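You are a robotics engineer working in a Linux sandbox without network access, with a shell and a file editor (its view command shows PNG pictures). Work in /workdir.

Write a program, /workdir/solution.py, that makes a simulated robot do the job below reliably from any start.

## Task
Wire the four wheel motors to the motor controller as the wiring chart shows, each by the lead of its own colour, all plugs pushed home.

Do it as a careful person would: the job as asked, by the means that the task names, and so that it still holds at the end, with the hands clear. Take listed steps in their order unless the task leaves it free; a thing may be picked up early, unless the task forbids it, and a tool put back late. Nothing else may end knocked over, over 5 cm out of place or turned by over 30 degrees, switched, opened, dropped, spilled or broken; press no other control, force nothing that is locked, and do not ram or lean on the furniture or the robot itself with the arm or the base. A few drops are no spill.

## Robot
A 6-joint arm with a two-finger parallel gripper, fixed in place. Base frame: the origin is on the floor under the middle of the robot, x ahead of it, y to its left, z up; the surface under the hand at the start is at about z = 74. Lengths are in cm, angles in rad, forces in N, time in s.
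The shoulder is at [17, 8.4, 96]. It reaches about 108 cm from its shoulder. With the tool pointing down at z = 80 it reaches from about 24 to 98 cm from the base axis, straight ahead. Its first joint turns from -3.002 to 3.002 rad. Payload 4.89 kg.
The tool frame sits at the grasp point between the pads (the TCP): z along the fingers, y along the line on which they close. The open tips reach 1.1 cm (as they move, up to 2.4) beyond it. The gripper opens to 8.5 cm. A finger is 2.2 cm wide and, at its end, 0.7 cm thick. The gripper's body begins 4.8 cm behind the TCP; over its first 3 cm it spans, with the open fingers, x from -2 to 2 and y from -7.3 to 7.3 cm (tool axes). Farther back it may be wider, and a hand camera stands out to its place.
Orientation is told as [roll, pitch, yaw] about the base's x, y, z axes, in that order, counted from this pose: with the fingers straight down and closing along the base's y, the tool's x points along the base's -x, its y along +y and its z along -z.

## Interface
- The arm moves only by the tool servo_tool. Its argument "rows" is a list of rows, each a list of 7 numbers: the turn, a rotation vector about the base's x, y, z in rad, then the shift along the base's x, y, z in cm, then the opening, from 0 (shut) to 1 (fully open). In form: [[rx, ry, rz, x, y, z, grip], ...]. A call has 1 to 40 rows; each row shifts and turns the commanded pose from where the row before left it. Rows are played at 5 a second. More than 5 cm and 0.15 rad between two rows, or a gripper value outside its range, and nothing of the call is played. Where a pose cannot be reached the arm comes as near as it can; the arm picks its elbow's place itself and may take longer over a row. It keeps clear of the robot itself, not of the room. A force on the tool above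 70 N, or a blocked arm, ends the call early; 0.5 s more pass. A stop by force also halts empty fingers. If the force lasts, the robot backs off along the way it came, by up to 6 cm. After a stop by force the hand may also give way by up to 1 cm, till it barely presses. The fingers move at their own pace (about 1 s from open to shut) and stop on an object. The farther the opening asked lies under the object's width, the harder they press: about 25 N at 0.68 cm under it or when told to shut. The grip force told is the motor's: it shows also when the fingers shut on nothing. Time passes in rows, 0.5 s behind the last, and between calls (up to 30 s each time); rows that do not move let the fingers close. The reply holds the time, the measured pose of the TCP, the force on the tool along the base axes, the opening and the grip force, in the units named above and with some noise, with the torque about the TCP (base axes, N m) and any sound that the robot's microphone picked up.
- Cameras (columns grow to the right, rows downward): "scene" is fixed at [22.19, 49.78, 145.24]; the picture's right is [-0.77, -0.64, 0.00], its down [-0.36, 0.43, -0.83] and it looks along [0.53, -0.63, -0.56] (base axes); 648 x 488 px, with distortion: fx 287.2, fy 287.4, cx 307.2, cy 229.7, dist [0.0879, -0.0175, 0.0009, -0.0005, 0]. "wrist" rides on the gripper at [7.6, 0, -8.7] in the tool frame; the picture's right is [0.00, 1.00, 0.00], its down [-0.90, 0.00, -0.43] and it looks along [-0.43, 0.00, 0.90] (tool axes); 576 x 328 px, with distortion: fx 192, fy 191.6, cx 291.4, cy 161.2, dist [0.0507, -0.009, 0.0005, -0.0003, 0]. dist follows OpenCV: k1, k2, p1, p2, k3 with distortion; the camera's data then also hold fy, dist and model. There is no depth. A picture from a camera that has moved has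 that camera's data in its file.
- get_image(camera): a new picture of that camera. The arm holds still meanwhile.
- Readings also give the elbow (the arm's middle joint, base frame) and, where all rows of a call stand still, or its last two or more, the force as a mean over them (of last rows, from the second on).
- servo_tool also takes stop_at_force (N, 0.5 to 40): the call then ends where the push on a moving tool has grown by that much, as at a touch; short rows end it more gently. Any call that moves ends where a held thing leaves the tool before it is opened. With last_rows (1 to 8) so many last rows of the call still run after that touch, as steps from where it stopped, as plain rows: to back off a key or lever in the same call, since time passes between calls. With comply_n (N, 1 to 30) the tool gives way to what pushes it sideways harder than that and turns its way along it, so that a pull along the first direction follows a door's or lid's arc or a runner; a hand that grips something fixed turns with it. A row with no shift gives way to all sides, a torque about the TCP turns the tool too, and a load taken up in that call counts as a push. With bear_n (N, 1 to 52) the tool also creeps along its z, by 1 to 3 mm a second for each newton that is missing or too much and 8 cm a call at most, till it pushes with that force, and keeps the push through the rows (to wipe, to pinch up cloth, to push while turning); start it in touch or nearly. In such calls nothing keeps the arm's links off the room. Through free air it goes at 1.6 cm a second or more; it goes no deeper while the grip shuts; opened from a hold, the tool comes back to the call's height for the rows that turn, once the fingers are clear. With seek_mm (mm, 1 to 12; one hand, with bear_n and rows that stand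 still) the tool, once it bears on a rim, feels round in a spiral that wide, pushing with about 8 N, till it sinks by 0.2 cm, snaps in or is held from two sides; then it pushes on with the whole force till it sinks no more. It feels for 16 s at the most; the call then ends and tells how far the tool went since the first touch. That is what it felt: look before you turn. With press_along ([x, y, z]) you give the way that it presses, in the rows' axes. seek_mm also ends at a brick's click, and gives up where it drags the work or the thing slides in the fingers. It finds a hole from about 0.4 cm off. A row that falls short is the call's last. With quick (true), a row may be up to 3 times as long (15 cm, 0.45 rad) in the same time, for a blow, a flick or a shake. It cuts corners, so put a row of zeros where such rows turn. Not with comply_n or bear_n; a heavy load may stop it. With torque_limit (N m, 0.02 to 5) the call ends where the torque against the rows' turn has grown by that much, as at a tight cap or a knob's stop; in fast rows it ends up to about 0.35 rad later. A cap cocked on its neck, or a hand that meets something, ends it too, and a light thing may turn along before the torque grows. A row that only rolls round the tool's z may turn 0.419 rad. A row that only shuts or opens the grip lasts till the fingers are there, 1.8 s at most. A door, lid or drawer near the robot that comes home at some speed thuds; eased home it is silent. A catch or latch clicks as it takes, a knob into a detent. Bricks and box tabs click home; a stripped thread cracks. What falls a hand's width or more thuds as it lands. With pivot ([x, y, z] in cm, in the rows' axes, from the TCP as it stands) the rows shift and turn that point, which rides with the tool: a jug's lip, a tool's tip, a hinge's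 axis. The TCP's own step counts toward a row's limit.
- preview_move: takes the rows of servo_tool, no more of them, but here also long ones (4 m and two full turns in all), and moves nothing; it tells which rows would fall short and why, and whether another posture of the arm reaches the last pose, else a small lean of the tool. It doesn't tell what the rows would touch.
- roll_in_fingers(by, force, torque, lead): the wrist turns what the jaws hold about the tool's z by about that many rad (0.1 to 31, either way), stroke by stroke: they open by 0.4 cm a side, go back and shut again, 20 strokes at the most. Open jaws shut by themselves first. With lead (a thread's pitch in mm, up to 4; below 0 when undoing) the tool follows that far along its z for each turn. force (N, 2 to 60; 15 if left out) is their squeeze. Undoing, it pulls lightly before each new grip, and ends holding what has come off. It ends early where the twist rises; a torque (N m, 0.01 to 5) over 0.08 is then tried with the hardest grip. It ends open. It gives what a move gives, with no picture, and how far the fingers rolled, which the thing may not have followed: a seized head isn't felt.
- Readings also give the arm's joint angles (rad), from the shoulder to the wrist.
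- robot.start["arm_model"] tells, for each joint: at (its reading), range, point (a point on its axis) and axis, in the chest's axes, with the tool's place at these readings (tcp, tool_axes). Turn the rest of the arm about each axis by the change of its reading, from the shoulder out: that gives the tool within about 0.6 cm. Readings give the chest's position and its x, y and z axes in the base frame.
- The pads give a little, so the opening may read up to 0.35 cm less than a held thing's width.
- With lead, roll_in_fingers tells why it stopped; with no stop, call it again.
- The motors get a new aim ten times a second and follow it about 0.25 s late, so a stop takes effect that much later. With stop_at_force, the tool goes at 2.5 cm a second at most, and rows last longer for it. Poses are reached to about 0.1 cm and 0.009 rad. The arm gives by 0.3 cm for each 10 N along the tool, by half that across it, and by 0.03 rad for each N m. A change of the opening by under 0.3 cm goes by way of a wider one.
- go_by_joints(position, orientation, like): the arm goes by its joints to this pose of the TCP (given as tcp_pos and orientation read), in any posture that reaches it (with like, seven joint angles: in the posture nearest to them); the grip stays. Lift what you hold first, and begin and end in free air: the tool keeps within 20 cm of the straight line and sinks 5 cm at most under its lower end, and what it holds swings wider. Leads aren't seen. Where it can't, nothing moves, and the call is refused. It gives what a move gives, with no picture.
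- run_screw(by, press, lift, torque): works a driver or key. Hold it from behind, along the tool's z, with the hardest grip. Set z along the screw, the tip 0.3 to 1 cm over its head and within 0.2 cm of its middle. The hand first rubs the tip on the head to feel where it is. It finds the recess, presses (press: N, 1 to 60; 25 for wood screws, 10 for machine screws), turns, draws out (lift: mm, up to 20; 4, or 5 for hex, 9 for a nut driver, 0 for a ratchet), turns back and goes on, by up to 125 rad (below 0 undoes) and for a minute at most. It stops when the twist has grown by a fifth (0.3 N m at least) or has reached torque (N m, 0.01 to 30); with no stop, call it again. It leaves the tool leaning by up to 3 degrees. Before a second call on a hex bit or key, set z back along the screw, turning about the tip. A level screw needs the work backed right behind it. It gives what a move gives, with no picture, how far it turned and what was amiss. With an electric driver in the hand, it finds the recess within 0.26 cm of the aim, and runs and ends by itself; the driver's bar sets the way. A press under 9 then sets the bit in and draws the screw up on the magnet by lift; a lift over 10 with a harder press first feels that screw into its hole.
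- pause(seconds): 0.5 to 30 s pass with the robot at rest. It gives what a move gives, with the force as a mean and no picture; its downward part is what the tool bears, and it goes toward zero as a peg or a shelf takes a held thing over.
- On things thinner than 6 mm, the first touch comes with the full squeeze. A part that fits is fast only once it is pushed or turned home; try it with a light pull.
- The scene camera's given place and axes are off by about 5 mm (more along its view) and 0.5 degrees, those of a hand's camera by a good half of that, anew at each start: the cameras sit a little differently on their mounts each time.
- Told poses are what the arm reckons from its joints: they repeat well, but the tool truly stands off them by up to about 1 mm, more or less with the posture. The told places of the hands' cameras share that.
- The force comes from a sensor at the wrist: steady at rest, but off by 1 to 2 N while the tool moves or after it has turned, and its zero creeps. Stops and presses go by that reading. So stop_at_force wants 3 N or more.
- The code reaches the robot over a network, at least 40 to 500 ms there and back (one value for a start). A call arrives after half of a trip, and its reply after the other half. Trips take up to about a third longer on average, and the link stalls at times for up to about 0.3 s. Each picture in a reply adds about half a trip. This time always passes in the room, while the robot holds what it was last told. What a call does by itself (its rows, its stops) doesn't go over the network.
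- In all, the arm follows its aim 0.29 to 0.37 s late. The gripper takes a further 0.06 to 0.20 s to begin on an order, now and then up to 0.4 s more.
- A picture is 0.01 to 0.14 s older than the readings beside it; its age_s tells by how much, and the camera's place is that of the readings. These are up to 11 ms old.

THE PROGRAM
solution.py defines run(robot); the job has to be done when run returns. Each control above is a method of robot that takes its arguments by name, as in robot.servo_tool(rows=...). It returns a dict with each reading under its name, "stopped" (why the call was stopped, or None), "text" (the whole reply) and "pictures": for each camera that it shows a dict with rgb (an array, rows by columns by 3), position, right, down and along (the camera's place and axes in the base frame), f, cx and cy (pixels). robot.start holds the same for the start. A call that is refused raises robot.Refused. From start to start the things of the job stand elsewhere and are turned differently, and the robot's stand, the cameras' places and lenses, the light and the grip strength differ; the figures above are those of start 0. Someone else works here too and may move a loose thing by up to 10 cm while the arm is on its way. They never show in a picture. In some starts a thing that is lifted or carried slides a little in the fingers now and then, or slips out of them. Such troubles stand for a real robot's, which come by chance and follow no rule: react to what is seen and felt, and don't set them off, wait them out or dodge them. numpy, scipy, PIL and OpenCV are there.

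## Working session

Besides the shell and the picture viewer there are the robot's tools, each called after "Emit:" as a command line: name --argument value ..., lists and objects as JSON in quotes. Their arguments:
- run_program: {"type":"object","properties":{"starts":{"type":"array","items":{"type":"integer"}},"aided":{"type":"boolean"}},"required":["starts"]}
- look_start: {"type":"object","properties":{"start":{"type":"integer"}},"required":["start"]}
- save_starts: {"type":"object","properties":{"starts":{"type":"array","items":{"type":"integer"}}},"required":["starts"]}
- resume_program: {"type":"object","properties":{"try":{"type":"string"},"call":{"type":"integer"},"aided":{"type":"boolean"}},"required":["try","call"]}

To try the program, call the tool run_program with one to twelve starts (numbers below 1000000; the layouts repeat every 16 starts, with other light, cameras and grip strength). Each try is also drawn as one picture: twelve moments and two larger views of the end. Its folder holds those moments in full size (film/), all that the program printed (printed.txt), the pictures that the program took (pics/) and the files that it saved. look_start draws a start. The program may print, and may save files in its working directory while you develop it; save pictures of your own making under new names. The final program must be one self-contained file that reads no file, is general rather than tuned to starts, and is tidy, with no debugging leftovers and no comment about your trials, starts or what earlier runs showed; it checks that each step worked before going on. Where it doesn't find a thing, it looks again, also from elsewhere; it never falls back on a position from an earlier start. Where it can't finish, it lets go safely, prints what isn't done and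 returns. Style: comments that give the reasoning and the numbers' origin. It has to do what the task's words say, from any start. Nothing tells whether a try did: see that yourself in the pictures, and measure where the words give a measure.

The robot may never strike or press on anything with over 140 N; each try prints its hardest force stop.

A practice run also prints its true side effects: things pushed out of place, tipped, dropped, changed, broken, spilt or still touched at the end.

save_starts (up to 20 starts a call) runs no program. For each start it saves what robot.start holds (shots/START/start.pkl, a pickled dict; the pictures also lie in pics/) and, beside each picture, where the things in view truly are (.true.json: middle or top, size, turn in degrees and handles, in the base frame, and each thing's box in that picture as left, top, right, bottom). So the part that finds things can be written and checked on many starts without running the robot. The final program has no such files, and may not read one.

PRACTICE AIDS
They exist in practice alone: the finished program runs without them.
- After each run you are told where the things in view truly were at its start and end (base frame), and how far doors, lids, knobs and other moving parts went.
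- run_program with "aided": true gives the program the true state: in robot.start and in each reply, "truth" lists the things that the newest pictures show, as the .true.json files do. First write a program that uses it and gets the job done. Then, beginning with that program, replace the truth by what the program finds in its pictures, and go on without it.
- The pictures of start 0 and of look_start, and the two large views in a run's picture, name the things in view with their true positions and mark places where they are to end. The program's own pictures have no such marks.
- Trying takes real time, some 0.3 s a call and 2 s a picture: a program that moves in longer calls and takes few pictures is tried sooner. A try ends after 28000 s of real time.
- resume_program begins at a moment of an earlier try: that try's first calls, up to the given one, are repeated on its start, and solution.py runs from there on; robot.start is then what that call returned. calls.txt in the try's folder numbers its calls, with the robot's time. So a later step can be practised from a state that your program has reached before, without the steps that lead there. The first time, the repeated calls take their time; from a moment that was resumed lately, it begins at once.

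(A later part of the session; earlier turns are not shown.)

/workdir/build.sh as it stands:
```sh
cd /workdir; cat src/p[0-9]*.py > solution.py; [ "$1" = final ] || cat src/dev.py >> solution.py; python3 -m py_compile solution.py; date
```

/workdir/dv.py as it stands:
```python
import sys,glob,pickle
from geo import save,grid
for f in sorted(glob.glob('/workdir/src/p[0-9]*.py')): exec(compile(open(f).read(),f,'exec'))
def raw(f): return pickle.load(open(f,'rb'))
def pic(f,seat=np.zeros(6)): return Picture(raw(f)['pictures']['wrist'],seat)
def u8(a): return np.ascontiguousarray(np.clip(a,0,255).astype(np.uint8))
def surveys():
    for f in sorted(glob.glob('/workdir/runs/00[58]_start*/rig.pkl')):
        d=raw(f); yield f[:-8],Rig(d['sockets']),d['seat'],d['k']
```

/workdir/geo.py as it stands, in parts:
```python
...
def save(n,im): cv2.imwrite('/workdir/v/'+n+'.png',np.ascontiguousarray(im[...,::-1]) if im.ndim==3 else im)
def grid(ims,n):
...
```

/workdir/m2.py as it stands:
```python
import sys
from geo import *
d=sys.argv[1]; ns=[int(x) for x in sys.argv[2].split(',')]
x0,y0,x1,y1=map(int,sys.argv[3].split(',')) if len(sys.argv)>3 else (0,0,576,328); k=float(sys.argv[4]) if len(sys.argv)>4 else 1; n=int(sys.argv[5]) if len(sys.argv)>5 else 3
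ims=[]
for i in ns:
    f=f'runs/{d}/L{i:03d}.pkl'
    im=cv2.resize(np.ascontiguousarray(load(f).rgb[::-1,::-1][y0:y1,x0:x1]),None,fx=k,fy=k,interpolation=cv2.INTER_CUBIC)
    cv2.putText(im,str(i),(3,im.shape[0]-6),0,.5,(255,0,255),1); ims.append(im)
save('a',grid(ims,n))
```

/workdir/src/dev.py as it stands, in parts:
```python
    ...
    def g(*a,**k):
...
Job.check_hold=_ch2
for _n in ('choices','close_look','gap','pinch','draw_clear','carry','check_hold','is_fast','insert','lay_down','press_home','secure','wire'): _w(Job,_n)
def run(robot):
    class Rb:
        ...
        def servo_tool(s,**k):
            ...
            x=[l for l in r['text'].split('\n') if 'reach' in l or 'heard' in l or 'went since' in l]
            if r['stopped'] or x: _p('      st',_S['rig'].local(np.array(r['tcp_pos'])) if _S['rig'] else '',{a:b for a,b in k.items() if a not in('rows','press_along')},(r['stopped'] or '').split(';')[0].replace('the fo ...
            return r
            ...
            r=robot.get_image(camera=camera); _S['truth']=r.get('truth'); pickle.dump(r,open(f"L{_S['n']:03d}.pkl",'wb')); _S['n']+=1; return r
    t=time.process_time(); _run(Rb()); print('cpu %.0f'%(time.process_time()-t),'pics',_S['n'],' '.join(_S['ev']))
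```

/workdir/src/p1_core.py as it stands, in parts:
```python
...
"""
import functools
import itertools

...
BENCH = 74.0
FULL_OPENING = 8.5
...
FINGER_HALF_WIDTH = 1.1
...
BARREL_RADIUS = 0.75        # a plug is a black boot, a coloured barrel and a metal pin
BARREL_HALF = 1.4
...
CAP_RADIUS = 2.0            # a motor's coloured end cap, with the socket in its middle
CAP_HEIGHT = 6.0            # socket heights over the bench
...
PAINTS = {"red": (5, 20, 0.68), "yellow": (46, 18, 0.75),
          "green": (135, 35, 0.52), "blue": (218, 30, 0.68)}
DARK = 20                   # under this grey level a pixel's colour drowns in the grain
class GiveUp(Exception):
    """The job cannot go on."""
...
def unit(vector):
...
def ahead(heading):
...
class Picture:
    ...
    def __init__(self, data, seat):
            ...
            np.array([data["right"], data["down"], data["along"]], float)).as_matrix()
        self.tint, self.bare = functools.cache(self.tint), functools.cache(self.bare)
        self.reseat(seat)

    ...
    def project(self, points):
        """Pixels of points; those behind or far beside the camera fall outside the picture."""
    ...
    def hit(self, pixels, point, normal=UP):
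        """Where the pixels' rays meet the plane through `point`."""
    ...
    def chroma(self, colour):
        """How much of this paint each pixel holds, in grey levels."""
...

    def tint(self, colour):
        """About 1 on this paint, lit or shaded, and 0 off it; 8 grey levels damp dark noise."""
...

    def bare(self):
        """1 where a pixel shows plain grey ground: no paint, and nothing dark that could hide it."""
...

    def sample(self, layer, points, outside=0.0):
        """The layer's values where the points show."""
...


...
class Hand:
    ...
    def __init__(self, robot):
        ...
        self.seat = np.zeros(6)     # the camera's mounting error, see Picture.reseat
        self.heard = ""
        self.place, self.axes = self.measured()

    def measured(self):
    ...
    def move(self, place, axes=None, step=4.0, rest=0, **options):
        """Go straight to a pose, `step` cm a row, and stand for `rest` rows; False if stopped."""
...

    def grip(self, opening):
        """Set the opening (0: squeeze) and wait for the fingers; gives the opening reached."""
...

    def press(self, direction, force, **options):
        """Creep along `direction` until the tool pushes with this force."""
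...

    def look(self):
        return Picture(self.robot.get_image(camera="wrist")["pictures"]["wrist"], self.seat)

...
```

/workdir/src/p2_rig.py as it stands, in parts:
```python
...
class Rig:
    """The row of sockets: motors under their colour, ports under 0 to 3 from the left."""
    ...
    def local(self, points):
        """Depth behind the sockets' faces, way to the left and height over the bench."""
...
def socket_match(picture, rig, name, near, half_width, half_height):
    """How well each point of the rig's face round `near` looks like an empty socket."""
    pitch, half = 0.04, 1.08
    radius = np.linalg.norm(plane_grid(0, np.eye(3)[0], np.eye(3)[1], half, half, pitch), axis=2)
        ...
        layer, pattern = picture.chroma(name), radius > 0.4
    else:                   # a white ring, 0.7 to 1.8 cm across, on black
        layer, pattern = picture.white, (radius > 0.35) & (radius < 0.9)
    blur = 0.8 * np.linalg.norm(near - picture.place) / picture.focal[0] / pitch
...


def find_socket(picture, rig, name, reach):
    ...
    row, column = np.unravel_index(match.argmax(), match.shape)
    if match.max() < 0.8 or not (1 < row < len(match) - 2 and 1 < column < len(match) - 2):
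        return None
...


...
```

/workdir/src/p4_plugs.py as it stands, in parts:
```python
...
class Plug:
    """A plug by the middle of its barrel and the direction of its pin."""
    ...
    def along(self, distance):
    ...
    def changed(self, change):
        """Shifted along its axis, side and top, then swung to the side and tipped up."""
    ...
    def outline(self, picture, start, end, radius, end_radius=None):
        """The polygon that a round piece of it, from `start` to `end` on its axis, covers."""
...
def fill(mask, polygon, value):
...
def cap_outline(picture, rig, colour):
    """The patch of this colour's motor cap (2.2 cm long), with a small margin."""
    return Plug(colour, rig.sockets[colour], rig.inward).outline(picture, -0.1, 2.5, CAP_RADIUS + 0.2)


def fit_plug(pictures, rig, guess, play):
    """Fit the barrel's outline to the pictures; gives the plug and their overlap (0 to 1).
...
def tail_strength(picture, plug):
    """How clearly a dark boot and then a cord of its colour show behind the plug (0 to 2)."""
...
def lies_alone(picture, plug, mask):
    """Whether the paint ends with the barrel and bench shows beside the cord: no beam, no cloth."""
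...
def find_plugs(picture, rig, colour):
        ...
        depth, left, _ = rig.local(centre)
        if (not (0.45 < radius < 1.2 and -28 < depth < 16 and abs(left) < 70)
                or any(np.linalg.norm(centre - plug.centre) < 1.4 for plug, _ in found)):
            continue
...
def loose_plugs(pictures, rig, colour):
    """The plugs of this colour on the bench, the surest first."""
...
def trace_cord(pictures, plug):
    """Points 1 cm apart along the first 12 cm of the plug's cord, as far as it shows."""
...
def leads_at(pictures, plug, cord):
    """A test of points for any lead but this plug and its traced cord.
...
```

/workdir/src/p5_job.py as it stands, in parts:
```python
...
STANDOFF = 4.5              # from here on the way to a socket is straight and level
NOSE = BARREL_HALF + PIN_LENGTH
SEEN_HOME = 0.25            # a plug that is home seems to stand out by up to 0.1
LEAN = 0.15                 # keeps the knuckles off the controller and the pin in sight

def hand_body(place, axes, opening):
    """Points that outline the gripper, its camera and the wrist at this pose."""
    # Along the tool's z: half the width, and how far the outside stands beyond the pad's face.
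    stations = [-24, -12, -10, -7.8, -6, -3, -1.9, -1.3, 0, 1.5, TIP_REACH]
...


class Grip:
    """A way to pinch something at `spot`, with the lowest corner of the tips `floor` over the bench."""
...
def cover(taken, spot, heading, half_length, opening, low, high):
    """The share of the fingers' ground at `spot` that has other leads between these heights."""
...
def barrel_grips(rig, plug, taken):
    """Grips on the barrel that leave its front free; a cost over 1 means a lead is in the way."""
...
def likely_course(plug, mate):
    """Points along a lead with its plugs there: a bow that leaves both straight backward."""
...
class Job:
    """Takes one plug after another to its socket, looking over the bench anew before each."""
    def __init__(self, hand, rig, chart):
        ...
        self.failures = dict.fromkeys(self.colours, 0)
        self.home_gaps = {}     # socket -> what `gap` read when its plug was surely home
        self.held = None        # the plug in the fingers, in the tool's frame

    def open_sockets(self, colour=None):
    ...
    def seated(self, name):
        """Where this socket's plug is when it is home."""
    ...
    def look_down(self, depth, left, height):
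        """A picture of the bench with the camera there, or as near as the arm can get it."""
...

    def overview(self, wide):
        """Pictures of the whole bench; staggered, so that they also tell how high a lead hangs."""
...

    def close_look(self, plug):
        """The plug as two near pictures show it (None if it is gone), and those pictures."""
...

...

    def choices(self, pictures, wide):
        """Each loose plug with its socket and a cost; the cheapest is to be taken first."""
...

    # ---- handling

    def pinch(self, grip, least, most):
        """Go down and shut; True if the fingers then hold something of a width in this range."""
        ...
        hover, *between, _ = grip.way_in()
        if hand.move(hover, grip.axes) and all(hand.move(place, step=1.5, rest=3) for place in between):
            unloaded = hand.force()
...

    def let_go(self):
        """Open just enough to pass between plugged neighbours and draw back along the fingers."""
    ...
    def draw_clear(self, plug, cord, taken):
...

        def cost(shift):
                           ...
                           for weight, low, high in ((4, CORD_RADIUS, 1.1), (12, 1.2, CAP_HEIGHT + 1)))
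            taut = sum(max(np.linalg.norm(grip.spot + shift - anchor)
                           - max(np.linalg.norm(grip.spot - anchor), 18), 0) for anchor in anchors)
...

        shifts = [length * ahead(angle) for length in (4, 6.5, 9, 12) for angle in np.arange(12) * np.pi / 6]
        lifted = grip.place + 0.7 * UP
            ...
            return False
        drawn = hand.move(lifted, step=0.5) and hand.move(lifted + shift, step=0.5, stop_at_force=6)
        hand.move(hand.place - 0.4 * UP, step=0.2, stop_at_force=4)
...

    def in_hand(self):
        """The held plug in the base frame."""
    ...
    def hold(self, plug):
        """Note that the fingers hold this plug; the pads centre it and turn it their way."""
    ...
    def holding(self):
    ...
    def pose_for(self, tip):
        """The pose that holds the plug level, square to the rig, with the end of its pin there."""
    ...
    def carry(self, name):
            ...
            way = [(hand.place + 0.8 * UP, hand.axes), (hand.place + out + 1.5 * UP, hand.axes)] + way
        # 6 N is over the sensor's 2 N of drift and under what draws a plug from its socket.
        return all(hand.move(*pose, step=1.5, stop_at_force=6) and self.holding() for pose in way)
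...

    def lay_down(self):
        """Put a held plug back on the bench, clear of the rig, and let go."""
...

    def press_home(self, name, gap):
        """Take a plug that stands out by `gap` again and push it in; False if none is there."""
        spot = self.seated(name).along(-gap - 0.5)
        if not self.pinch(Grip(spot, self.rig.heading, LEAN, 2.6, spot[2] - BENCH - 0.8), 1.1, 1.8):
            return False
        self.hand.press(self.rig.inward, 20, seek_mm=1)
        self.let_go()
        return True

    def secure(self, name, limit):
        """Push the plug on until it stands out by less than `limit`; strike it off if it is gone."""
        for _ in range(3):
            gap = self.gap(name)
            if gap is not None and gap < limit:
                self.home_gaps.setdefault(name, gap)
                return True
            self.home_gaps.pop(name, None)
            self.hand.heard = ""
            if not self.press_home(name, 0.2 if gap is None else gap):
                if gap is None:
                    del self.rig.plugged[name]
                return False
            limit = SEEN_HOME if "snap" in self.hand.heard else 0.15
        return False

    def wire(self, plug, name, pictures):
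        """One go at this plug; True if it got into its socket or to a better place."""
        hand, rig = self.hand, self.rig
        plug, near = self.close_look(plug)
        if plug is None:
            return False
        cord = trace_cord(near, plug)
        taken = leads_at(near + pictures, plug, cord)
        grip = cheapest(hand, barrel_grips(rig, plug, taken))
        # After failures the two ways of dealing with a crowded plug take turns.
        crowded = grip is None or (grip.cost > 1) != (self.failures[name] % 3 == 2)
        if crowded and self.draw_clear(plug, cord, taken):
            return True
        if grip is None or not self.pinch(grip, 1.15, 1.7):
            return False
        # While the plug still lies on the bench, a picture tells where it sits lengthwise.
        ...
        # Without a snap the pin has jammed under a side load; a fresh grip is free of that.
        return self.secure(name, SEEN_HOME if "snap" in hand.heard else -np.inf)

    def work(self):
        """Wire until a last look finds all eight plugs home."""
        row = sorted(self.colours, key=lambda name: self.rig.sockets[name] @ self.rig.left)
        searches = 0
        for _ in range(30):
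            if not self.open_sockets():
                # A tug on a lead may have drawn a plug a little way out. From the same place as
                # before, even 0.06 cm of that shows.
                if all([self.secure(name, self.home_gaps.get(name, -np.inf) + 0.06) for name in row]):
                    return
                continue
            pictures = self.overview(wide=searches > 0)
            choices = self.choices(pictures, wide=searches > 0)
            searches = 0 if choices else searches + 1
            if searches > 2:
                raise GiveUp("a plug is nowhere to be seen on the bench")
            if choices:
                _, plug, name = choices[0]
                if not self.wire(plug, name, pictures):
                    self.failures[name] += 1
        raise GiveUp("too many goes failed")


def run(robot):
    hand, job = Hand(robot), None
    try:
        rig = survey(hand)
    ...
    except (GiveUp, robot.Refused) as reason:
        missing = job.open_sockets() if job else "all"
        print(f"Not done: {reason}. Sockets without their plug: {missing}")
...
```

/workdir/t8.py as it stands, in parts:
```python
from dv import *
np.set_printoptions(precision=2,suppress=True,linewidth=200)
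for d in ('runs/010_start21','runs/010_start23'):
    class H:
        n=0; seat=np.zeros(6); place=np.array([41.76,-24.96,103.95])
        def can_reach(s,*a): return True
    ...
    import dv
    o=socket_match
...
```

View /workdir/v/a.png

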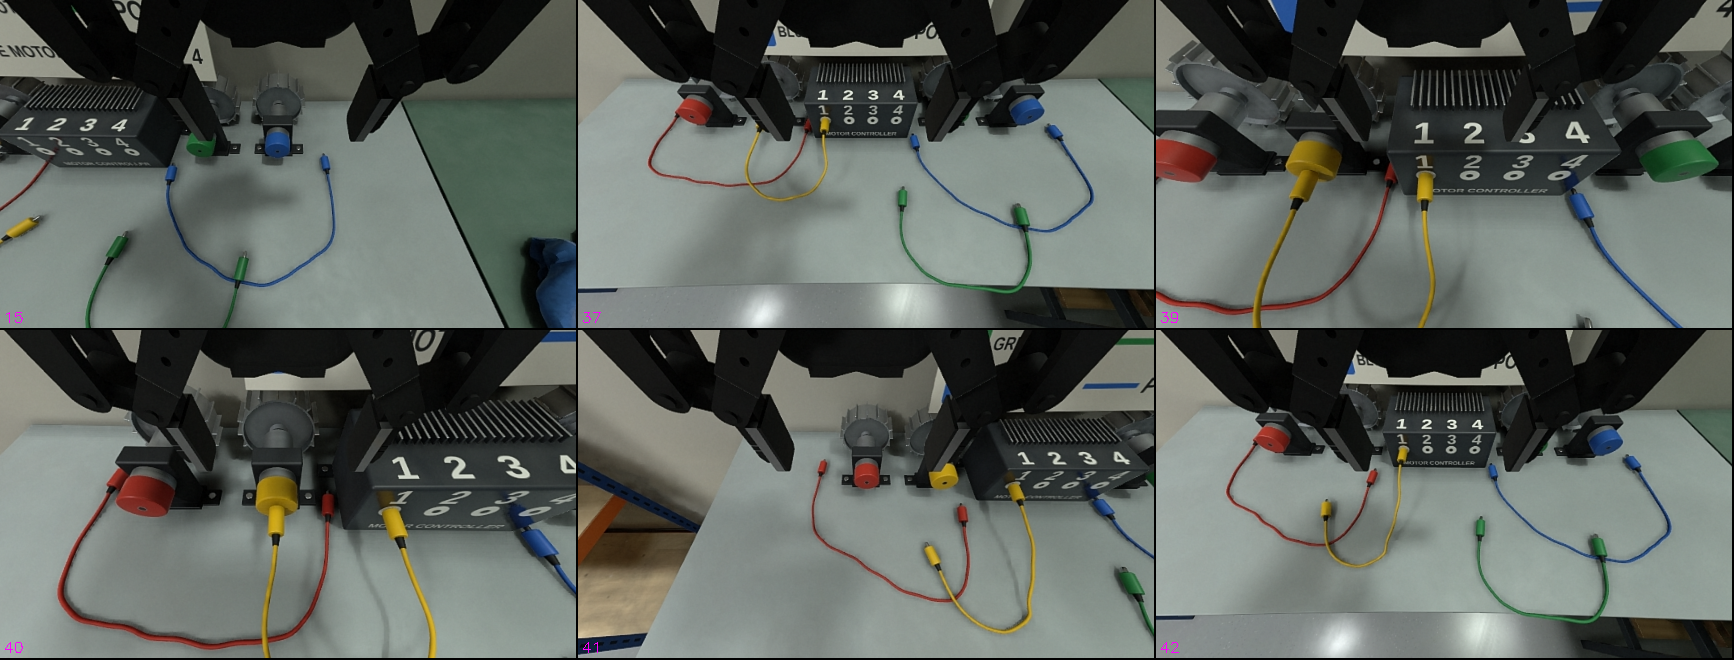

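```bash
cd /workdir && for s in 20 22 24; do grep choices runs/010_start$s/log.txt | sed -e 's/  */ /g; s/ 0.75\]/]/g; s/\.[0-9]*//g; s/choices () -> //' | cut -c1-210; echo; done; python3 m2.py 010_start20 15,41,60,84,91,104
```

```text
66 #21 ((37 r[-5 12]@-4/0 2) (42 y[-4 17]@-15/0 0) (43 g[ -2 -26]@23/0 green) (45 b[-11 -4]@7/0 3) (47 y[ 0 35]@-23/0 yellow) (55 g[-10 -9]@24/0 1) (56 b[ -7 -32]@7/0 blue) (64 r[-3 41]@-6/0 red))
127 #29 ((35 y[ 0 35]@-20/0 yellow) (38 y[-4 17]@-15/0 0) (42 g[ -3 -26]@26/0 green) (44 b[-11 -4]@8/0 3) (56 b[ -7 -32]@8/0 blue) (57 g[-10 -9]@26/0 1) (64 r[-5 39]@40/0 red))
166 #34 ((34 y[-5 34]@-11/0 yellow) (39 y[-4 16]@-1/0 0) (43 g[ -3 -26]@24/0 green) (49 b[-11 -4]@8/0 3) (56 b[ -7 -32]@7/0 blue) (56 g[-10 -9]@24/0 1) (68 r[-9 38]@44/0 red))
252 #43 ((16 y[-4 15]@83/0 0) (43 g[ -3 -26]@24/0 green) (49 b[-11 -4]@8/0 3) (50 r[-9 38]@46/0 red) (56 b[ -7 -32]@8/0 blue) (56 g[-10 -9]@25/0 1))
292 #48 ((11 y[-4 10]@68/0 0) (43 g[ -3 -26]@25/0 green) (50 r[-9 38]@46/0 red) (51 b[-11 -4]@7/0 3) (56 b[ -7 -32]@7/0 blue) (57 g[-10 -9]@24/0 1))
333 #53 ((15 y[-4 6]@44/0 0) (43 g[ -3 -26]@25/0 green) (50 r[-9 38]@51/0 red) (52 b[-11 -4]@8/0 3) (56 b[ -7 -32]@7/0 blue) (68 g[-10 -9]@25/0 1))
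414 #62 ((43 g[ -3 -26]@25/0 green) (50 r[-9 38]@51/0 red) (50 b[-11 -4]@7/0 3) (56 b[ -7 -32]@8/0 blue) (57 g[-10 -9]@24/0 1))
476 #70 ((53 r[-9 38]@50/0 red) (54 b[ -7 -32]@7/0 blue) (91 g[-10 -6]@-19/0 1) (96 b[-11 -4]@10/0 3))
531 #78 ((54 b[ -7 -32]@8/0 blue) (91 g[-10 -6]@-19/0 1) (96 b[-11 -4]@6/0 3))
586 #86 ((86 g[-10 -6]@-20/0 1) (97 b[-11 -4]@7/0 3))
632 #91 ((77 g[-13 -6]@14/0 1) (85 b[-11 -4]@9/0 3))
681 #96 ((23 b[-11 -4]@6/0 3) (38 g[-16 -7]@22/0 1))
799 #104 ((77 g[-15 -6]@25/0 1))
845 #109 ((20 g[-20 -4]@42/0 1))

48 #17 ((18 r[-11 1]@-12/0 2) (18 y[-2 6]@20/0 0) (33 b[-7 -8]@19/0 3) (34 g[-16 -29]@3/0 green) (41 r[-5 29]@-12/0 red) (42 y[-9 24]@22/0 yellow) (76 b[ 2 -35]@21/0 blue) (80 g[-17 -11]@1/0 1))
98 #25 ((16 y[-2 6]@21/0 0) (26 y[-9 24]@22/0 yellow) (33 b[-7 -8]@20/0 3) (34 g[-16 -29]@2/0 green) (49 r[-5 29]@3/0 red) (54 g[-17 -11]@1/0 1) (75 b[ 2 -35]@21/0 blue))
150 #33 ((26 y[-9 24]@6/0 yellow) (33 b[-7 -8]@19/0 3) (34 g[-16 -29]@2/0 green) (41 g[-17 -11]@-0/0 1) (49 r[-5 29]@6/0 red) (76 b[ 2 -35]@21/0 blue))
206 #41 ((30 r[-5 29]@6/0 red) (33 b[-7 -8]@20/0 3) (34 g[-16 -29]@2/0 green) (41 g[-17 -11]@-0/0 1) (75 b[ 2 -35]@21/0 blue))
255 #49 ((33 b[-7 -8]@19/0 3) (34 g[-16 -29]@1/0 green) (41 g[-17 -10]@1/0 1) (75 b[ 2 -35]@21/0 blue))
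308 #57 ((39 g[-17 -11]@0/0 1) (56 g[-16 -28]@8/0 green) (70 b[ 2 -36]@16/0 blue))
369 #65 ((39 g[-15 -23]@-60/0 green) (69 b[ 2 -36]@16/0 blue))
406 #70 ((43 b[ 2 -37]@-29/0 blue) (62 g[-10 -20]@-37/0 green))
445 #75 ((58 b[ -5 -33]@-18/0 blue) (83 g[-18 -18]@-58/0 green))
501 #83 ((86 g[-18 -19]@-63/0 green))
545 #88 ((25 g[-17 -17]@-60/0 green))

66 #19 ((11 b[ 2 -11]@-17/0 3) (26 y[-3 12]@33/0 0) (43 g[ 4 -42]@27/0 green) (48 b[ -3 -39]@-13/0 blue) (55 y[-14 28]@33/0 yellow) (95 g[ -3 -25]@27/0 1))
111 #24 ((10 b[-6 -8]@-10/0 3) (26 y[-3 12]@33/0 0) (41 r[-11 13]@19/0 2) (43 g[ 4 -42]@26/0 green) (48 b[ -3 -39]@-12/0 blue) (55 y[-14 28]@35/0 yellow) (76 r[-21 40]@19/0 red) (101 g[ -3 -25]@27/0 1))
208 #33 ((26 y[-3 12]@33/0 0) (43 g[ 4 -42]@27/0 green) (48 b[ -3 -39]@-13/0 blue) (55 y[-14 28]@34/0 yellow) (96 g[ -3 -25]@27/0 1))
278 #41 ((43 g[ 4 -42]@26/0 green) (48 b[ -3 -39]@-13/0 blue) (55 y[-14 27]@46/0 yellow) (96 g[ -3 -25]@27/0 1))
351 #49 ((24 g[ -5 -24]@40/0 1) (42 b[ -3 -39]@-26/0 blue) (55 y[-14 27]@46/0 yellow))
423 #57 ((42 b[ -5 -35]@-56/0 blue) (55 y[-14 27]@46/0 yellow))
483 #65 ((55 y[-14 27]@46/0 yellow))
545 #73 ()
570 #80 ((45 r[-21 40]@19/0 red) (101 r[-12 13]@3/0 2))
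639 #88 ((78 r[-12 13]@4/0 2))
689 #93 ((27 r[-18 20]@14/0 2))
```

View /workdir/v/a.png

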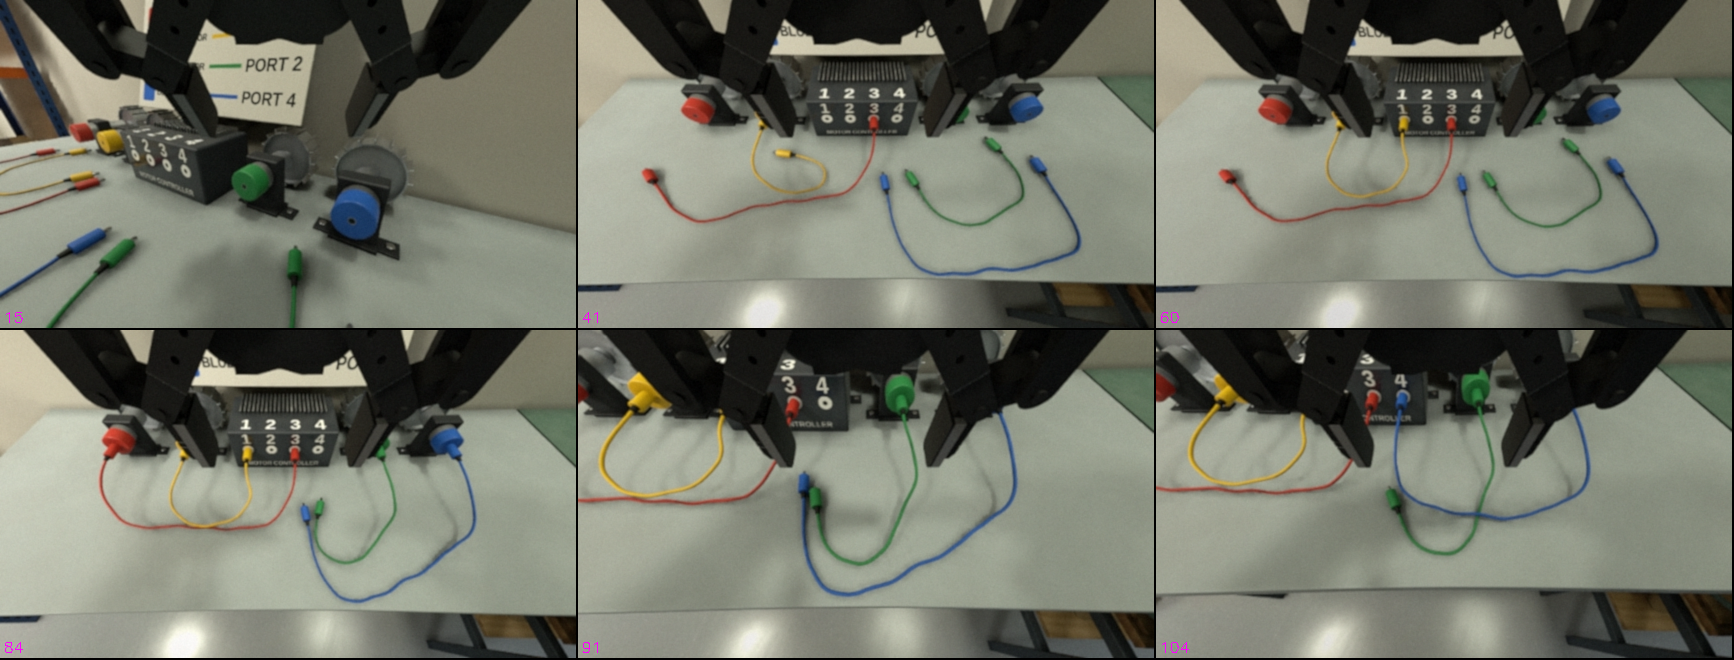

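```bash
cd /workdir && grep -rh -o "[a-z ,']*went since[a-z ]*" runs/00*/printed.txt | sort | uniq -c | head -3; python3 - <<'E'
s=open('src/p1_core.py').read()
s=s.replace("import functools\n","")
s=s.replace('''        self.tint, self.bare = functools.cache(self.tint), functools.cache(self.bare)
''','''        # A tint is about 1 on its paint, lit or shaded, and 0 off it; 8 grey levels damp dark noise.
        self.tint = {colour: self.chroma(colour) / (self.value + 8) / saturation
                     for colour, (_, _, saturation) in PAINTS.items()}
        # Bare is plain grey ground: no paint, and nothing dark that could hide it.
        self.bare = ((np.max(list(self.tint.values()), 0) < 0.17) & (self.value > 60)).astype(np.float32)
''')
i=s.index('    def tint(self'); j=s.index('    def sample(self'); s=s[:i]+s[j:]
open('src/p1_core.py','w').write(s)
import re
for f in ('p2_rig','p3_chart','p4_plugs','p5_job'):
    s=open(f'src/{f}.py').read()
    s=re.sub(r'\.tint\(([\w.]+)\)',r'.tint[\1]',s).replace('.bare()','.bare')
    if f=='p2_rig':
        s=s.replace("pitch, half = 0.04, 1.08","pitch, half = 0.04, 1.24").replace("0.7 to 1.8 cm across","0.65 to 2.05 cm across").replace("(radius > 0.35) & (radius < 0.9)","(radius > 0.32) & (radius < 1.02)").replace("match.max() < 0.8 or","match.max() < 0.78 or")
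    if f=='p4_plugs':
        s=s.replace('''(2.2 cm long), with a small margin."""''','''and of its mirror image in the glossy bracket."""''').replace("-0.1, 2.5, CAP_RADIUS","-0.1, 7.8, CAP_RADIUS")
    open(f'src/{f}.py','w').write(s)
E
cat > t10.py <<'E'
# overview detection vs truth
from dv import *
import re
np.set_printoptions(precision=0,suppress=True,linewidth=200)
for d in sorted(glob.glob('runs/'+sys.argv[1])):
    try: R=raw(d+'/rig.pkl')
    except: continue
    rig=Rig(R['sockets']); job=Job(None,rig,{'red': 2, 'yellow': 0, 'green': 1, 'blue': 3}); last=0; out=[]
    for l in open(d+'/log.txt'):
        m=re.match(r'\d+ #(\d+) (\w+)',l)
        if not m: continue
        n=int(m[1])
        if m[2]=='choices':
            fs=[f'{d}/L{k:03d}.pkl' for k in range(last,n)]; P=[pic(f,R['seat']) for f in fs]; T={}
            for f in fs:
                for t in raw(f)['truth']:
                    if 'plug' in t['name']: T[(t['name'].split()[0],round(t['centre'][0]/3),round(t['centre'][1]/3))]=np.array(t['centre'])
            rig.plugged={k:job.seated(k) for k in job.colours if any(np.linalg.norm(t-job.seated(k).centre)<1 for t in T.values())}
            for c in PAINTS:
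                if not job.open_sockets(c): continue
                F=loose_plugs(P,rig,c); W=[t for k,t in T.items() if k[0]==c and all(np.linalg.norm(t-p.centre)>1 for p in rig.plugged.values())]
                out+=[f'#{n} miss {c[0]}{rig.local(t)}' for t in W if all(np.linalg.norm(t-p.centre)>1 for p in F)]
                out+=[f'#{n} FALSE {c[0]}{rig.local(p.centre)}' for p in F if all(np.linalg.norm(t-p.centre)>1 for t in W)]
        last=n
    print(d,*out,flush=True)
E
(python3 t10.py '010_start[13]*' ; python3 t10.py '010_start2[02]') > o1.txt & python3 t10.py '010_start2[4-9]' > o2.txt; wait; cat o1.txt o2.txt; python3 t8.py | cut -c1-700
```

```text
      2 , 'the tool went since the first touch
runs/010_start18 #18 miss r[ 0. 34.  1.] #26 FALSE b[  4. -14.   1.] #34 FALSE b[  4. -14.   1.] #42 FALSE r[ 3. -9.  1.] #42 FALSE b[  4. -14.   1.] #63 FALSE b[  5. -14.   1.]
runs/010_start19 #26 FALSE r[ 3. -9.  1.] #42 FALSE y[ 4. 14.  1.] #50 FALSE y[ 4. 14.  1.] #58 FALSE y[ 4. 14.  1.] #66 FALSE y[ 4. 14.  1.] #85 FALSE y[ 4. 14.  1.]
runs/010_start30 #48 FALSE g[3. 9. 1.] #85 FALSE r[ 4. -9.  1.]
runs/010_start20
runs/010_start22 #25 FALSE r[ 3. -9.  1.] #33 FALSE r[ 3. -9.  1.] #57 FALSE b[  5. -14.   1.] #65 FALSE b[  4. -14.   1.] #70 FALSE b[  4. -14.   1.] #75 FALSE b[  4. -14.   1.]
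runs/010_start24 #19 miss r[-21.  41.   1.] #33 miss r[-21.  41.   1.] #41 miss r[-21.  41.   1.] #41 FALSE y[4. 2. 1.] #49 miss r[-21.  41.   1.] #57 miss r[-21.  41.   1.] #65 miss r[-21.  41.   1.] #73 miss r[-21.  41.   1.]
runs/010_start25 #27 FALSE r[ 4. -9.  1.] #32 FALSE r[4. 3. 1.] #48 FALSE r[ 4. -9.  1.] #48 FALSE r[4. 3. 1.] #48 FALSE b[  4. -13.   1.] #56 FALSE r[4. 3. 1.]
runs/010_start26 #26 FALSE y[ 3. 14.  1.] #52 FALSE g[4. 9. 1.] #57 FALSE g[4. 9. 1.] #65 FALSE g[ 3. -3.  1.] #65 FALSE g[4. 9. 1.] #65 FALSE b[  4. -14.   1.] #65 FALSE b[ 4. -2.  1.] #73 FALSE b[  4. -14.   1.] #89 FALSE y[ 4. 14.  1.] #94 FALSE y[4. 2. 1.] #113 FALSE y[ 4. 14.  1.]
runs/010_start27 #35 FALSE r[ 4. -9.  1.] #35 FALSE r[4. 3. 1.] #51 FALSE y[4. 2. 1.] #51 FALSE b[  4. -14.   1.] #76 FALSE b[  4. -13.   1.]
runs/010_start29
4:0:0.96 4:yellow:0.98 4:green:0.96 4:0:0.96 4:1:0.96 4:2:0.96 4:3:0.96 5:red:0.97 5:yellow:0.94 6:red:0.93 6:yellow:0.92 6:0:0.95 6:1:0.94 7:red:0.93 7:yellow:0.97 7:0:0.94 7:1:0.00 7:2:0.00 7:3:0.00 8:red:0.00 8:yellow:0.22 8:0:0.92 8:1:0.93 8:2:0.92 8:3:0.93 9:yellow:0.90 9:green:0.86 9:0:0.95 9:1:0.96 9:2:0.96 9:3:0.95 10:green:0.22 10:blue:0.00 10:0:0.93 10:1:0.92 10:2:0.94 10:3:0.94 11:green:0.96 11:blue:0.91 11:0:0.00 11:1:0.00 11:2:0.00 11:3:0.88 12:green:0.92 12:blue:0.92 12:2:0.94 12:3:0.95 13:green:0.92 13:blue:0.97 4:0:0.96 4:yellow:0.99 4:green:0.96 4:0:0.95 4:1:0.96 4:2:0.96 4:3:0.96 5:red:0.98 5:yellow:0.96 6:red:0.94 6:yellow:0.93 6:0:0.94 6:1:0.93 7:red:0.95 7:yellow:0.98 7:
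```

```bash
cd /workdir && python3 m2.py 010_start24 18,72 0,0,576,328 1 2; cp v/a.png v/b.png; python3 m2.py 010_start18 17 0,0,576,328 1 1; python3 -c "
import cv2,numpy as np
a,b=cv2.imread('v/a.png'),cv2.imread('v/b.png'); cv2.imwrite('v/a.png',np.hstack([b,a]))"; python3 - <<'E'
from dv import *
import dv
d='runs/010_start24'; R=raw(d+'/rig.pkl'); rig=Rig(R['sockets'])
for n in (18,72):
    p=pic(f'{d}/L{n:03d}.pkl',R['seat']); t=[t for t in raw(f'{d}/L{n:03d}.pkl')['truth'] if t['name']=='red plug'][0]
    q,o=fit_plug([p],rig,Plug('red',np.array(t['centre']),ahead(np.radians(t['yaw']+90))),(1,1,0,1,0)); print(rig.local(q.centre),o,tail_strength(p,q),lies_alone(p,q,p.tint['red']>.5),p.sample(p.value,q.along(-4)+np.outer([-2,2],q.side)))
E
```

```text
[-21.238  40.745   0.7  ] 0.9333333333333333 0.72259593 False [0. 0.]
[-21.171  40.611   0.8  ] 0.0 0.0 False [0. 0.]
```

View /workdir/v/a.png

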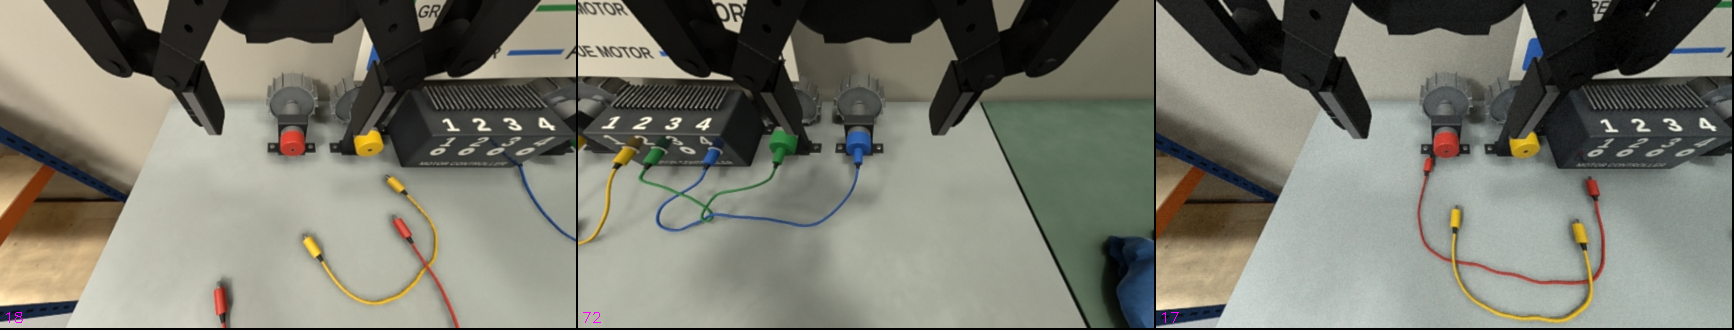

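```bash
cd /workdir && python3 - <<'E'
def edit(f):
    global s,name
    if name: open(name,'w').write(s)
    name=f and f'src/{f}.py'
    if f: s=open(name).read()
name=None
def rep(a,b,new):
    global s
    i=s.index(a); j=s.index(b,i); s=s[:i]+new+s[j:]
def sub(a,b):
    global s
    assert a in s,a
    s=s.replace(a,b)
edit('p1_core')
sub('''        self.heard = ""
''','''        self.heard = ""             # all sounds so far
''')
sub('''    def grip(self, opening):''','''    def tow(self, place, axes=None):
        """Move with a lead in tow; if it snags, give it slack again and tell False."""
        start = self.place
        # 5 N is over the sensor's 2 N of drift and under the 8 N that a plug holds in its socket.
        if self.move(place, axes, step=1.5, stop_at_force=5):
            return True
        back = start - self.place
        self.move(self.place + back * 3 / max(np.linalg.norm(back), 3), step=1.0)
        return False

    def grip(self, opening):''')
rep('    def press(self','    def look(self','''    def press(self, direction, force, search):
        """Push with this force, feeling `search` mm round for a hole; gives how far it sank."""
        self.play([np.zeros(6)] * 6, bear_n=force, seek_mm=search, press_along=direction.tolist())
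        self.place, self.axes = self.measured()
        return direction @ self.reading.get("the tool went since the first touch", np.zeros(3))

''')
edit('p4_plugs')
sub('''        if (not (0.45 < radius < 1.2 and -28 < depth < 16 and abs(left) < 70)
''','''        # What seems to lie behind the controller's glossy face is a mirror image.
        mirrored = depth > 0 and abs(rig.local(picture.hit([column, row], rig.origin, rig.inward))[1]) < 10
        if (mirrored or not (0.45 < radius < 1.2 and -28 < depth < 16 and abs(left) < 70)
''')
edit('p5_job')
sub("SEEN_HOME = 0.25            # a plug that is home seems to stand out by up to 0.1","SEEN_HOME = 0.13            # a plug that is home may seem to stand out by up to 0.1")
sub('''

def hand_body''','''
# Camera places (depth, left) over the bench. They look into the gaps of the rig past the fingers,
# and they are staggered, so that they also tell how high a lead hangs.
USUAL_VIEWS = [(-25, -39), (-19, -13), (-19, 13), (-25, 39)]
FURTHER_VIEWS = [(-14, -50), (-12, -25), (-30, 0), (-12, 25), (-14, 50)]


def hand_body''')
sub('''        self.home_gaps = {} ''','''        self.snapped = set()    # sockets whose plug was heard to snap in
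        self.home_gaps = {} ''')
rep('    def overview','    def close_look','''    def overview(self):
        """The loose plugs by colour, and the pictures of the bench that they were found in."""
        self.hand.opening = FULL_OPENING
        pictures = []
        for views in (USUAL_VIEWS, FURTHER_VIEWS):
            order = -1 if self.rig.local(self.hand.place)[1] > 0 else 1
            pictures += [self.look_down(depth, left, 32) for depth, left in views[::order]]
            loose = {colour: loose_plugs(pictures, self.rig, colour)[:len(self.open_sockets(colour))]
                     for colour in PAINTS if self.open_sockets(colour)}
            if sum(map(len, loose.values())) == len(self.open_sockets()):
                break
        return loose, pictures

''')
rep('    def choices','    # ---- handling','''    def choices(self, loose, pictures):
        """Each loose plug with its socket and a cost; the cheapest is to be taken first."""
        rig, found = self.rig, []
        for colour, plugs in loose.items():
            # Left plug to left socket, so that the lead is not twisted into a loop.
            names = sorted(self.open_sockets(colour), key=lambda name: rig.sockets[name] @ rig.left)
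            plugs.sort(key=lambda plug: plug.centre @ rig.left)
            if len(plugs) == 1:
                names.sort(key=lambda name: np.linalg.norm(rig.sockets[name] - plugs[0].centre))
            mates = [mate for mate in rig.plugged.values() if mate.colour == colour] or plugs[::-1]
            others = [other for group in loose.values() for other in group if other.colour != colour]
            for plug, mate, name in zip(plugs, mates, names):
                socket = rig.sockets[name]
                grips = barrel_grips(rig, plug, leads_at(pictures, plug, trace_cord(pictures, plug)))
                # A plug that the rig hems in is drawn out while few leads hang in the way yet;
                # one that has another lead on or beside it waits.
                cost = 30 * min([grip.cost for grip in grips] + [2 if grips else -2])
                # Leads gather in front of the controller, so the work goes from there outward.
                cost += 1.5 * np.linalg.norm(socket - rig.origin) + 0.4 * np.linalg.norm(plug.centre - rig.origin)
                # The lead should not come to hang over a plug that is still loose.
                course = likely_course(self.seated(name), mate)
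                cost += 5 * sum(max(7 - np.linalg.norm((course - other.centre)[:, :2], axis=1).min(), 0)
                                for other in others if grips)
                # A lead follows well when its ends are drawn apart, but curls when they close in.
                if len(plugs) == 2 and grips:
                    cost += 2 * max(15 - (socket - mate.centre) @ unit(plug.centre - mate.centre), 0)
                found.append((cost + 30 * self.failures[name], plug, name))
        return sorted(found, key=lambda choice: choice[0])

''')
sub("all(hand.move(place, step=1.5, rest=3) for place in between)","all(hand.move(place, step=1.5, rest=3, stop_at_force=6)\n                                               for place in between)")
sub('''            taut = sum(''','''            # The fingers should not sweep through a hanging lead on their way either.
            crowding += 15 * sum(cover(taken, grip.spot + share * shift, moved.heading, 2.0, 2.5, 2.0, CAP_HEIGHT + 1)
                                 for share in (0.4, 0.7, 1))
            taut = sum(''')
sub("for length in (4, 6.5, 9, 12)","for length in (5, 7, 9.5, 12)")
sub("hand.move(lifted + shift, step=0.5, stop_at_force=6)","hand.tow(lifted + shift)")
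rep("        # 6 N is over","    def lay_down",'''        return all(hand.tow(*pose) and self.holding() for pose in way)

    def check_hold(self, play):
        """See where the plug sits in the fingers now; False if it cannot be pushed in like this."""
        reckoned = self.in_hand()
        seen, overlap = fit_plug([self.hand.look()], self.rig, reckoned, play)
        # In the fingers' shade the picture tells the pin's place to no better than 0.25 cm.
        if overlap > 0.6 and np.linalg.norm(seen.along(NOSE) - reckoned.along(NOSE)) > 0.28:
            self.hold(seen)
        free_front = -self.held.along(BARREL_HALF)[0] - FINGER_HALF_WIDTH
        return self.holding() and overlap > 0.6 and 0.1 < free_front < 1.9 and -0.15 < self.held.axis[2] < 0.6

    def insert(self, name):
        """Push the held plug into its socket; True once the pin is in far enough to carry it."""
        hand, inward = self.hand, self.rig.inward
        play = (0, 0.05, 0.1, 0, 0.02)
        for search in (3, 6, 8):
            if not self.check_hold(play):
                return False
            mouth, axes = self.pose_for(self.rig.sockets[name])
            if not hand.move(mouth - 0.8 * inward, axes, step=0.5, stop_at_force=5):
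                return False
            snaps = hand.heard.count("snap")
            hand.move(mouth + 1.2 * inward, step=0.12, stop_at_force=4)
            touch = (hand.place - mouth) @ inward
            sunk = hand.press(inward, 15, search) if hand.heard.count("snap") == snaps else 0
            # Going on by more than the pin's length, the plug has keeled over in the fingers.
            caught = "sank" in str(hand.reading["stopped"]) and 0.2 < sunk < 1.1
            if self.holding() and (caught or hand.heard.count("snap") > snaps):
                hand.move(hand.place + 0.8 * inward, step=0.08, stop_at_force=10)
                if hand.heard.count("snap") > snaps:
                    self.snapped.add(name)
                return True
            if not (self.holding() and hand.move(mouth - STANDOFF * inward, axes, step=0.5, rest=2)):
                return False
            # The pin met the face, which tells where the plug sits lengthwise; what the next
            # picture shows beyond that is a slide up or down.
            self.hold(self.in_hand().changed(np.array([-touch, 0, 0, 0, 0])))
            play = (0, 0.05, 0.3, 0, 0.06)
        return False

''')
rep('    def press_home','    def wire','''    def press_home(self, name, gap):
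        """Take a plug that stands out by `gap` anew and push; gives how far it went, or None."""
        hand = self.hand
        spot = self.seated(name).along(-gap - 0.5)
        if not self.pinch(Grip(spot, self.rig.heading, LEAN, 2.6, spot[2] - BENCH - 0.8), 1.1, 1.8):
            return None
        snaps = hand.heard.count("snap")
        went = hand.press(self.rig.inward, 20, 1)
        if hand.heard.count("snap") > snaps:
            self.snapped.add(name)
        self.let_go()
        return went

    def secure(self, name, limit):
        """Push the plug on until it stands out by less than `limit`; strike it off if it is gone."""
        for pushes in range(4):
            gap = self.gap(name)
            if gap is not None and gap < limit:
                self.home_gaps.setdefault(name, gap)
                return True
            self.home_gaps.pop(name, None)
            went = self.press_home(name, gap or 0.2) if pushes < 3 else None
            if went is None:
                break
            # A plug that has snapped in and goes no farther is home, whatever a cord hides of it.
            limit = np.inf if name in self.snapped and went < 0.1 else SEEN_HOME
        if gap is None and pushes < 3:
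            del self.rig.plugged[name]
            self.snapped.discard(name)
        return False

    def review(self):
        """Look at every plugged socket again; True if all were still home."""
        before = dict(self.home_gaps)
        for name in sorted(self.rig.plugged, key=lambda name: self.rig.sockets[name] @ self.rig.left):
            # From the same place as before, even 0.07 cm that a tug has drawn the plug out shows.
            self.secure(name, before.get(name, -np.inf) + 0.07)
        return self.home_gaps == before and before.keys() == self.rig.plugged.keys()

''')
sub('''SEEN_HOME if "snap" in hand.heard else''','''SEEN_HOME if name in self.snapped else''')
rep('    def work','def run(robot','''    def work(self):
        """Wire until a last look finds all eight plugs home."""
        searches = reviews = 0
        for _ in range(36):
            if not self.open_sockets():
                if self.review():
                    return
                reviews += 1
                if reviews == 5:
                    raise GiveUp("not all plugs stay home")
                continue
            loose, pictures = self.overview()
            choices = self.choices(loose, pictures)
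            searches = 0 if choices else searches + 1
            if searches == 2:
                raise GiveUp("a plug is nowhere to be seen on the bench")
            if choices:
                _, plug, name = choices[0]
                pops = self.hand.heard.count("pop")
                self.failures[name] += not self.wire(plug, name, pictures)
                if self.hand.heard.count("pop") > pops:     # the sound of a plug leaving its socket
                    self.review()
        raise GiveUp("too many goes failed")


''')
sub("missing = job.open_sockets() if job else \"all\"","missing = [name for name in job.colours if name not in job.home_gaps] if job else \"all\"")
edit('dev')
sub("'check_hold','is_fast',","'check_hold','review',")
sub('''print('cpu %.0f'%(time.process_time()-t),''','''import resource; print('cpu %.0f mem %d'%(time.process_time()-t,resource.getrusage(0).ru_maxrss/1024),''')
sub('''            if r['stopped'] or x:''','''            if r.get('heard') and 'snap' not in str(r['heard']): _S['ev'].append(f"{r['heard']}@{_S['n']}")
            if r['stopped'] or x:''')
edit(None)
E
cat > ed.py <<'E'
name=None
def edit(f):
    global s,name
    if name: open(name,'w').write(s)
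    name=f and f'/workdir/src/{f}.py'
    if f: s=open(name).read()
def rep(a,b,new):
    global s
    i=s.index(a); j=s.index(b,i); s=s[:i]+new+s[j:]
def sub(a,b):
    global s
    assert a in s,a
    s=s.replace(a,b)
E
sh build.sh; cat > t5.py <<'E'
from dv import *
np.set_printoptions(precision=2,suppress=True,linewidth=200)
E=[];N=[]
for d in sorted(glob.glob('runs/'+sys.argv[1])):
    try: R=raw(d+'/rig.pkl')
    except: continue
    rig=Rig(R['sockets']); held=None
    for h in sorted(glob.glob(d+'/H*.pkl')):
        H=raw(h); f=h.replace('/H','/L'); p=pic(f,R['seat']); g=Plug(*H['g']); pl,ax=H['pose']; bench=g.centre[2]<77
        if bench: held=((g.centre-pl)@ax,g.axis@ax)
        else: g=Plug(g.colour,pl+ax@held[0],ax@held[1])
        T=[np.array(t['centre']) for t in raw(f)['truth'] if t['name']==g.colour+' plug']; t=min(T,key=lambda t:np.linalg.norm(t-g.centre))
        q,o=fit_plug([p],rig,g,(0.5, 0.05, 0, 0, 0.02) if bench else (0,0.05,0.1,0,0.02)); F=np.array([g.axis,g.side,g.top])
        E.append([bench,*(F@(q.along(NOSE)-g.along(NOSE))),o,*(F@(t-g.centre))]); N.append(h[9:-4])
E=np.array(E)
for b in (1,0): B=E[E[:,0]==b]; print(len(B),np.median(B,0),np.percentile(B,84,0)-np.median(B,0))
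for n,e in zip(N,E):
    if np.linalg.norm(e[1:4])>.28 or e[4]<.75: print(n,e)
E
python3 t5.py '010*'
```

```text
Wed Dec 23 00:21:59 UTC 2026
83 [ 1.   -0.06  0.01 -0.    0.87  0.02 -0.   -0.05] [0.   0.05 0.06 0.07 0.05 0.07 0.05 0.1 ]
83 [ 0.   -0.    0.    0.04  0.85  0.    0.01 -0.  ] [0.   0.   0.06 0.14 0.03 0.08 0.04 0.04]
start18/H074 [ 0.   -0.01  0.03  0.48  0.81  0.09 -0.   -0.07]
start19/H061 [ 0.   -0.01  0.07 -0.18  0.57 -0.05 -0.04  0.  ]
start19/H069 [ 0.   -0.    0.02 -0.3   0.83 -0.15 -0.02 -0.18]
start19/H077 [ 0.   -0.02  0.05  0.55  0.77 -0.   -0.07  0.04]
start19/H078 [ 0.   -0.01 -0.02 -1.71  0.57 -0.29  0.01 -0.55]
start20/H037 [ 0.   -0.   -0.04 -0.01  0.7  -0.01 -0.01  0.1 ]
start20/H065 [ 0.   -0.    0.03  0.39  0.84  0.1   0.05 -0.01]
start27/H054 [ 0.   -0.01  0.03  0.31  0.81 -0.08 -0.01 -0.01]
start29/H038 [ 0.   -0.   -0.02  0.25  0.71  0.    0.01 -0.04]
start29/H050 [ 1.    1.15  0.01 -0.05  0.85  1.16 -0.04  0.05]
start29/H051 [ 0.   -0.01  0.01  0.81  0.79  1.17  0.06  0.03]
start29/H075 [1.   0.   0.   0.   0.   0.11 0.01 0.05]
start29/H089 [ 1.   -0.97 -0.01  0.38  0.48  0.11  0.02 -0.05]
start30/H051 [ 0.   -0.   -0.04  0.29  0.88 -0.02  0.01 -0.04]
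```

```bash
cd /workdir && cat > t3.py <<'E'
from dv import *
ims=[];i2=[]
for a in sys.argv[1:]:
    d,n=a.split(':'); d='runs/'+d; R=raw(d+'/rig.pkl'); rig=Rig(R['sockets'])
    for n in n.split(','):
        h=f'{d}/H{int(n):03d}.pkl'
        H=raw(h); p=pic(h.replace('/H','/L'),R['seat']); g=Plug(*H['g']); bench=g.centre[2]<77
        q,_=fit_plug([p],rig,g,(0.5, 0.05, 0, 0, 0.02) if bench else (0,0.05,0.1,0,0.02))
        c=p.project(g.centre).astype(int); k=3
        e=np.dstack([np.clip(2*p.tint[g.colour]-.5,0,1)*255]*3); m=np.ones(p.value.shape,np.uint8); fill(m,cap_outline(p,rig,g.colour),0); e[p.value<=DARK]=(0,0,120); e[m==0]=(0,100,0)
        for src,L in ((p.rgb*1.3,ims),(e,i2)):
            im=u8(src[c[1]-45:c[1]+40,c[0]-35:c[0]+35]); im=cv2.resize(im,None,fx=k,fy=k,interpolation=cv2.INTER_CUBIC)
            for z,col in ((g,(255,0,255)),(q,(0,255,255))):
                o=(z.outline(p,-BARREL_HALF,BARREL_HALF,BARREL_RADIUS)-[c[0]-35,c[1]-45]+.5)*k-.5
                cv2.polylines(im,[o.astype(np.int32)],True,col,1)
            L.append(np.ascontiguousarray(im[::-1,::-1]))
save('a',grid(ims+i2,len(ims)))
E
python3 t3.py 010_start18:74 010_start19:61,69,77 010_start20:65 010_start27:54 010_start29:89
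```

```text
(no output)
```

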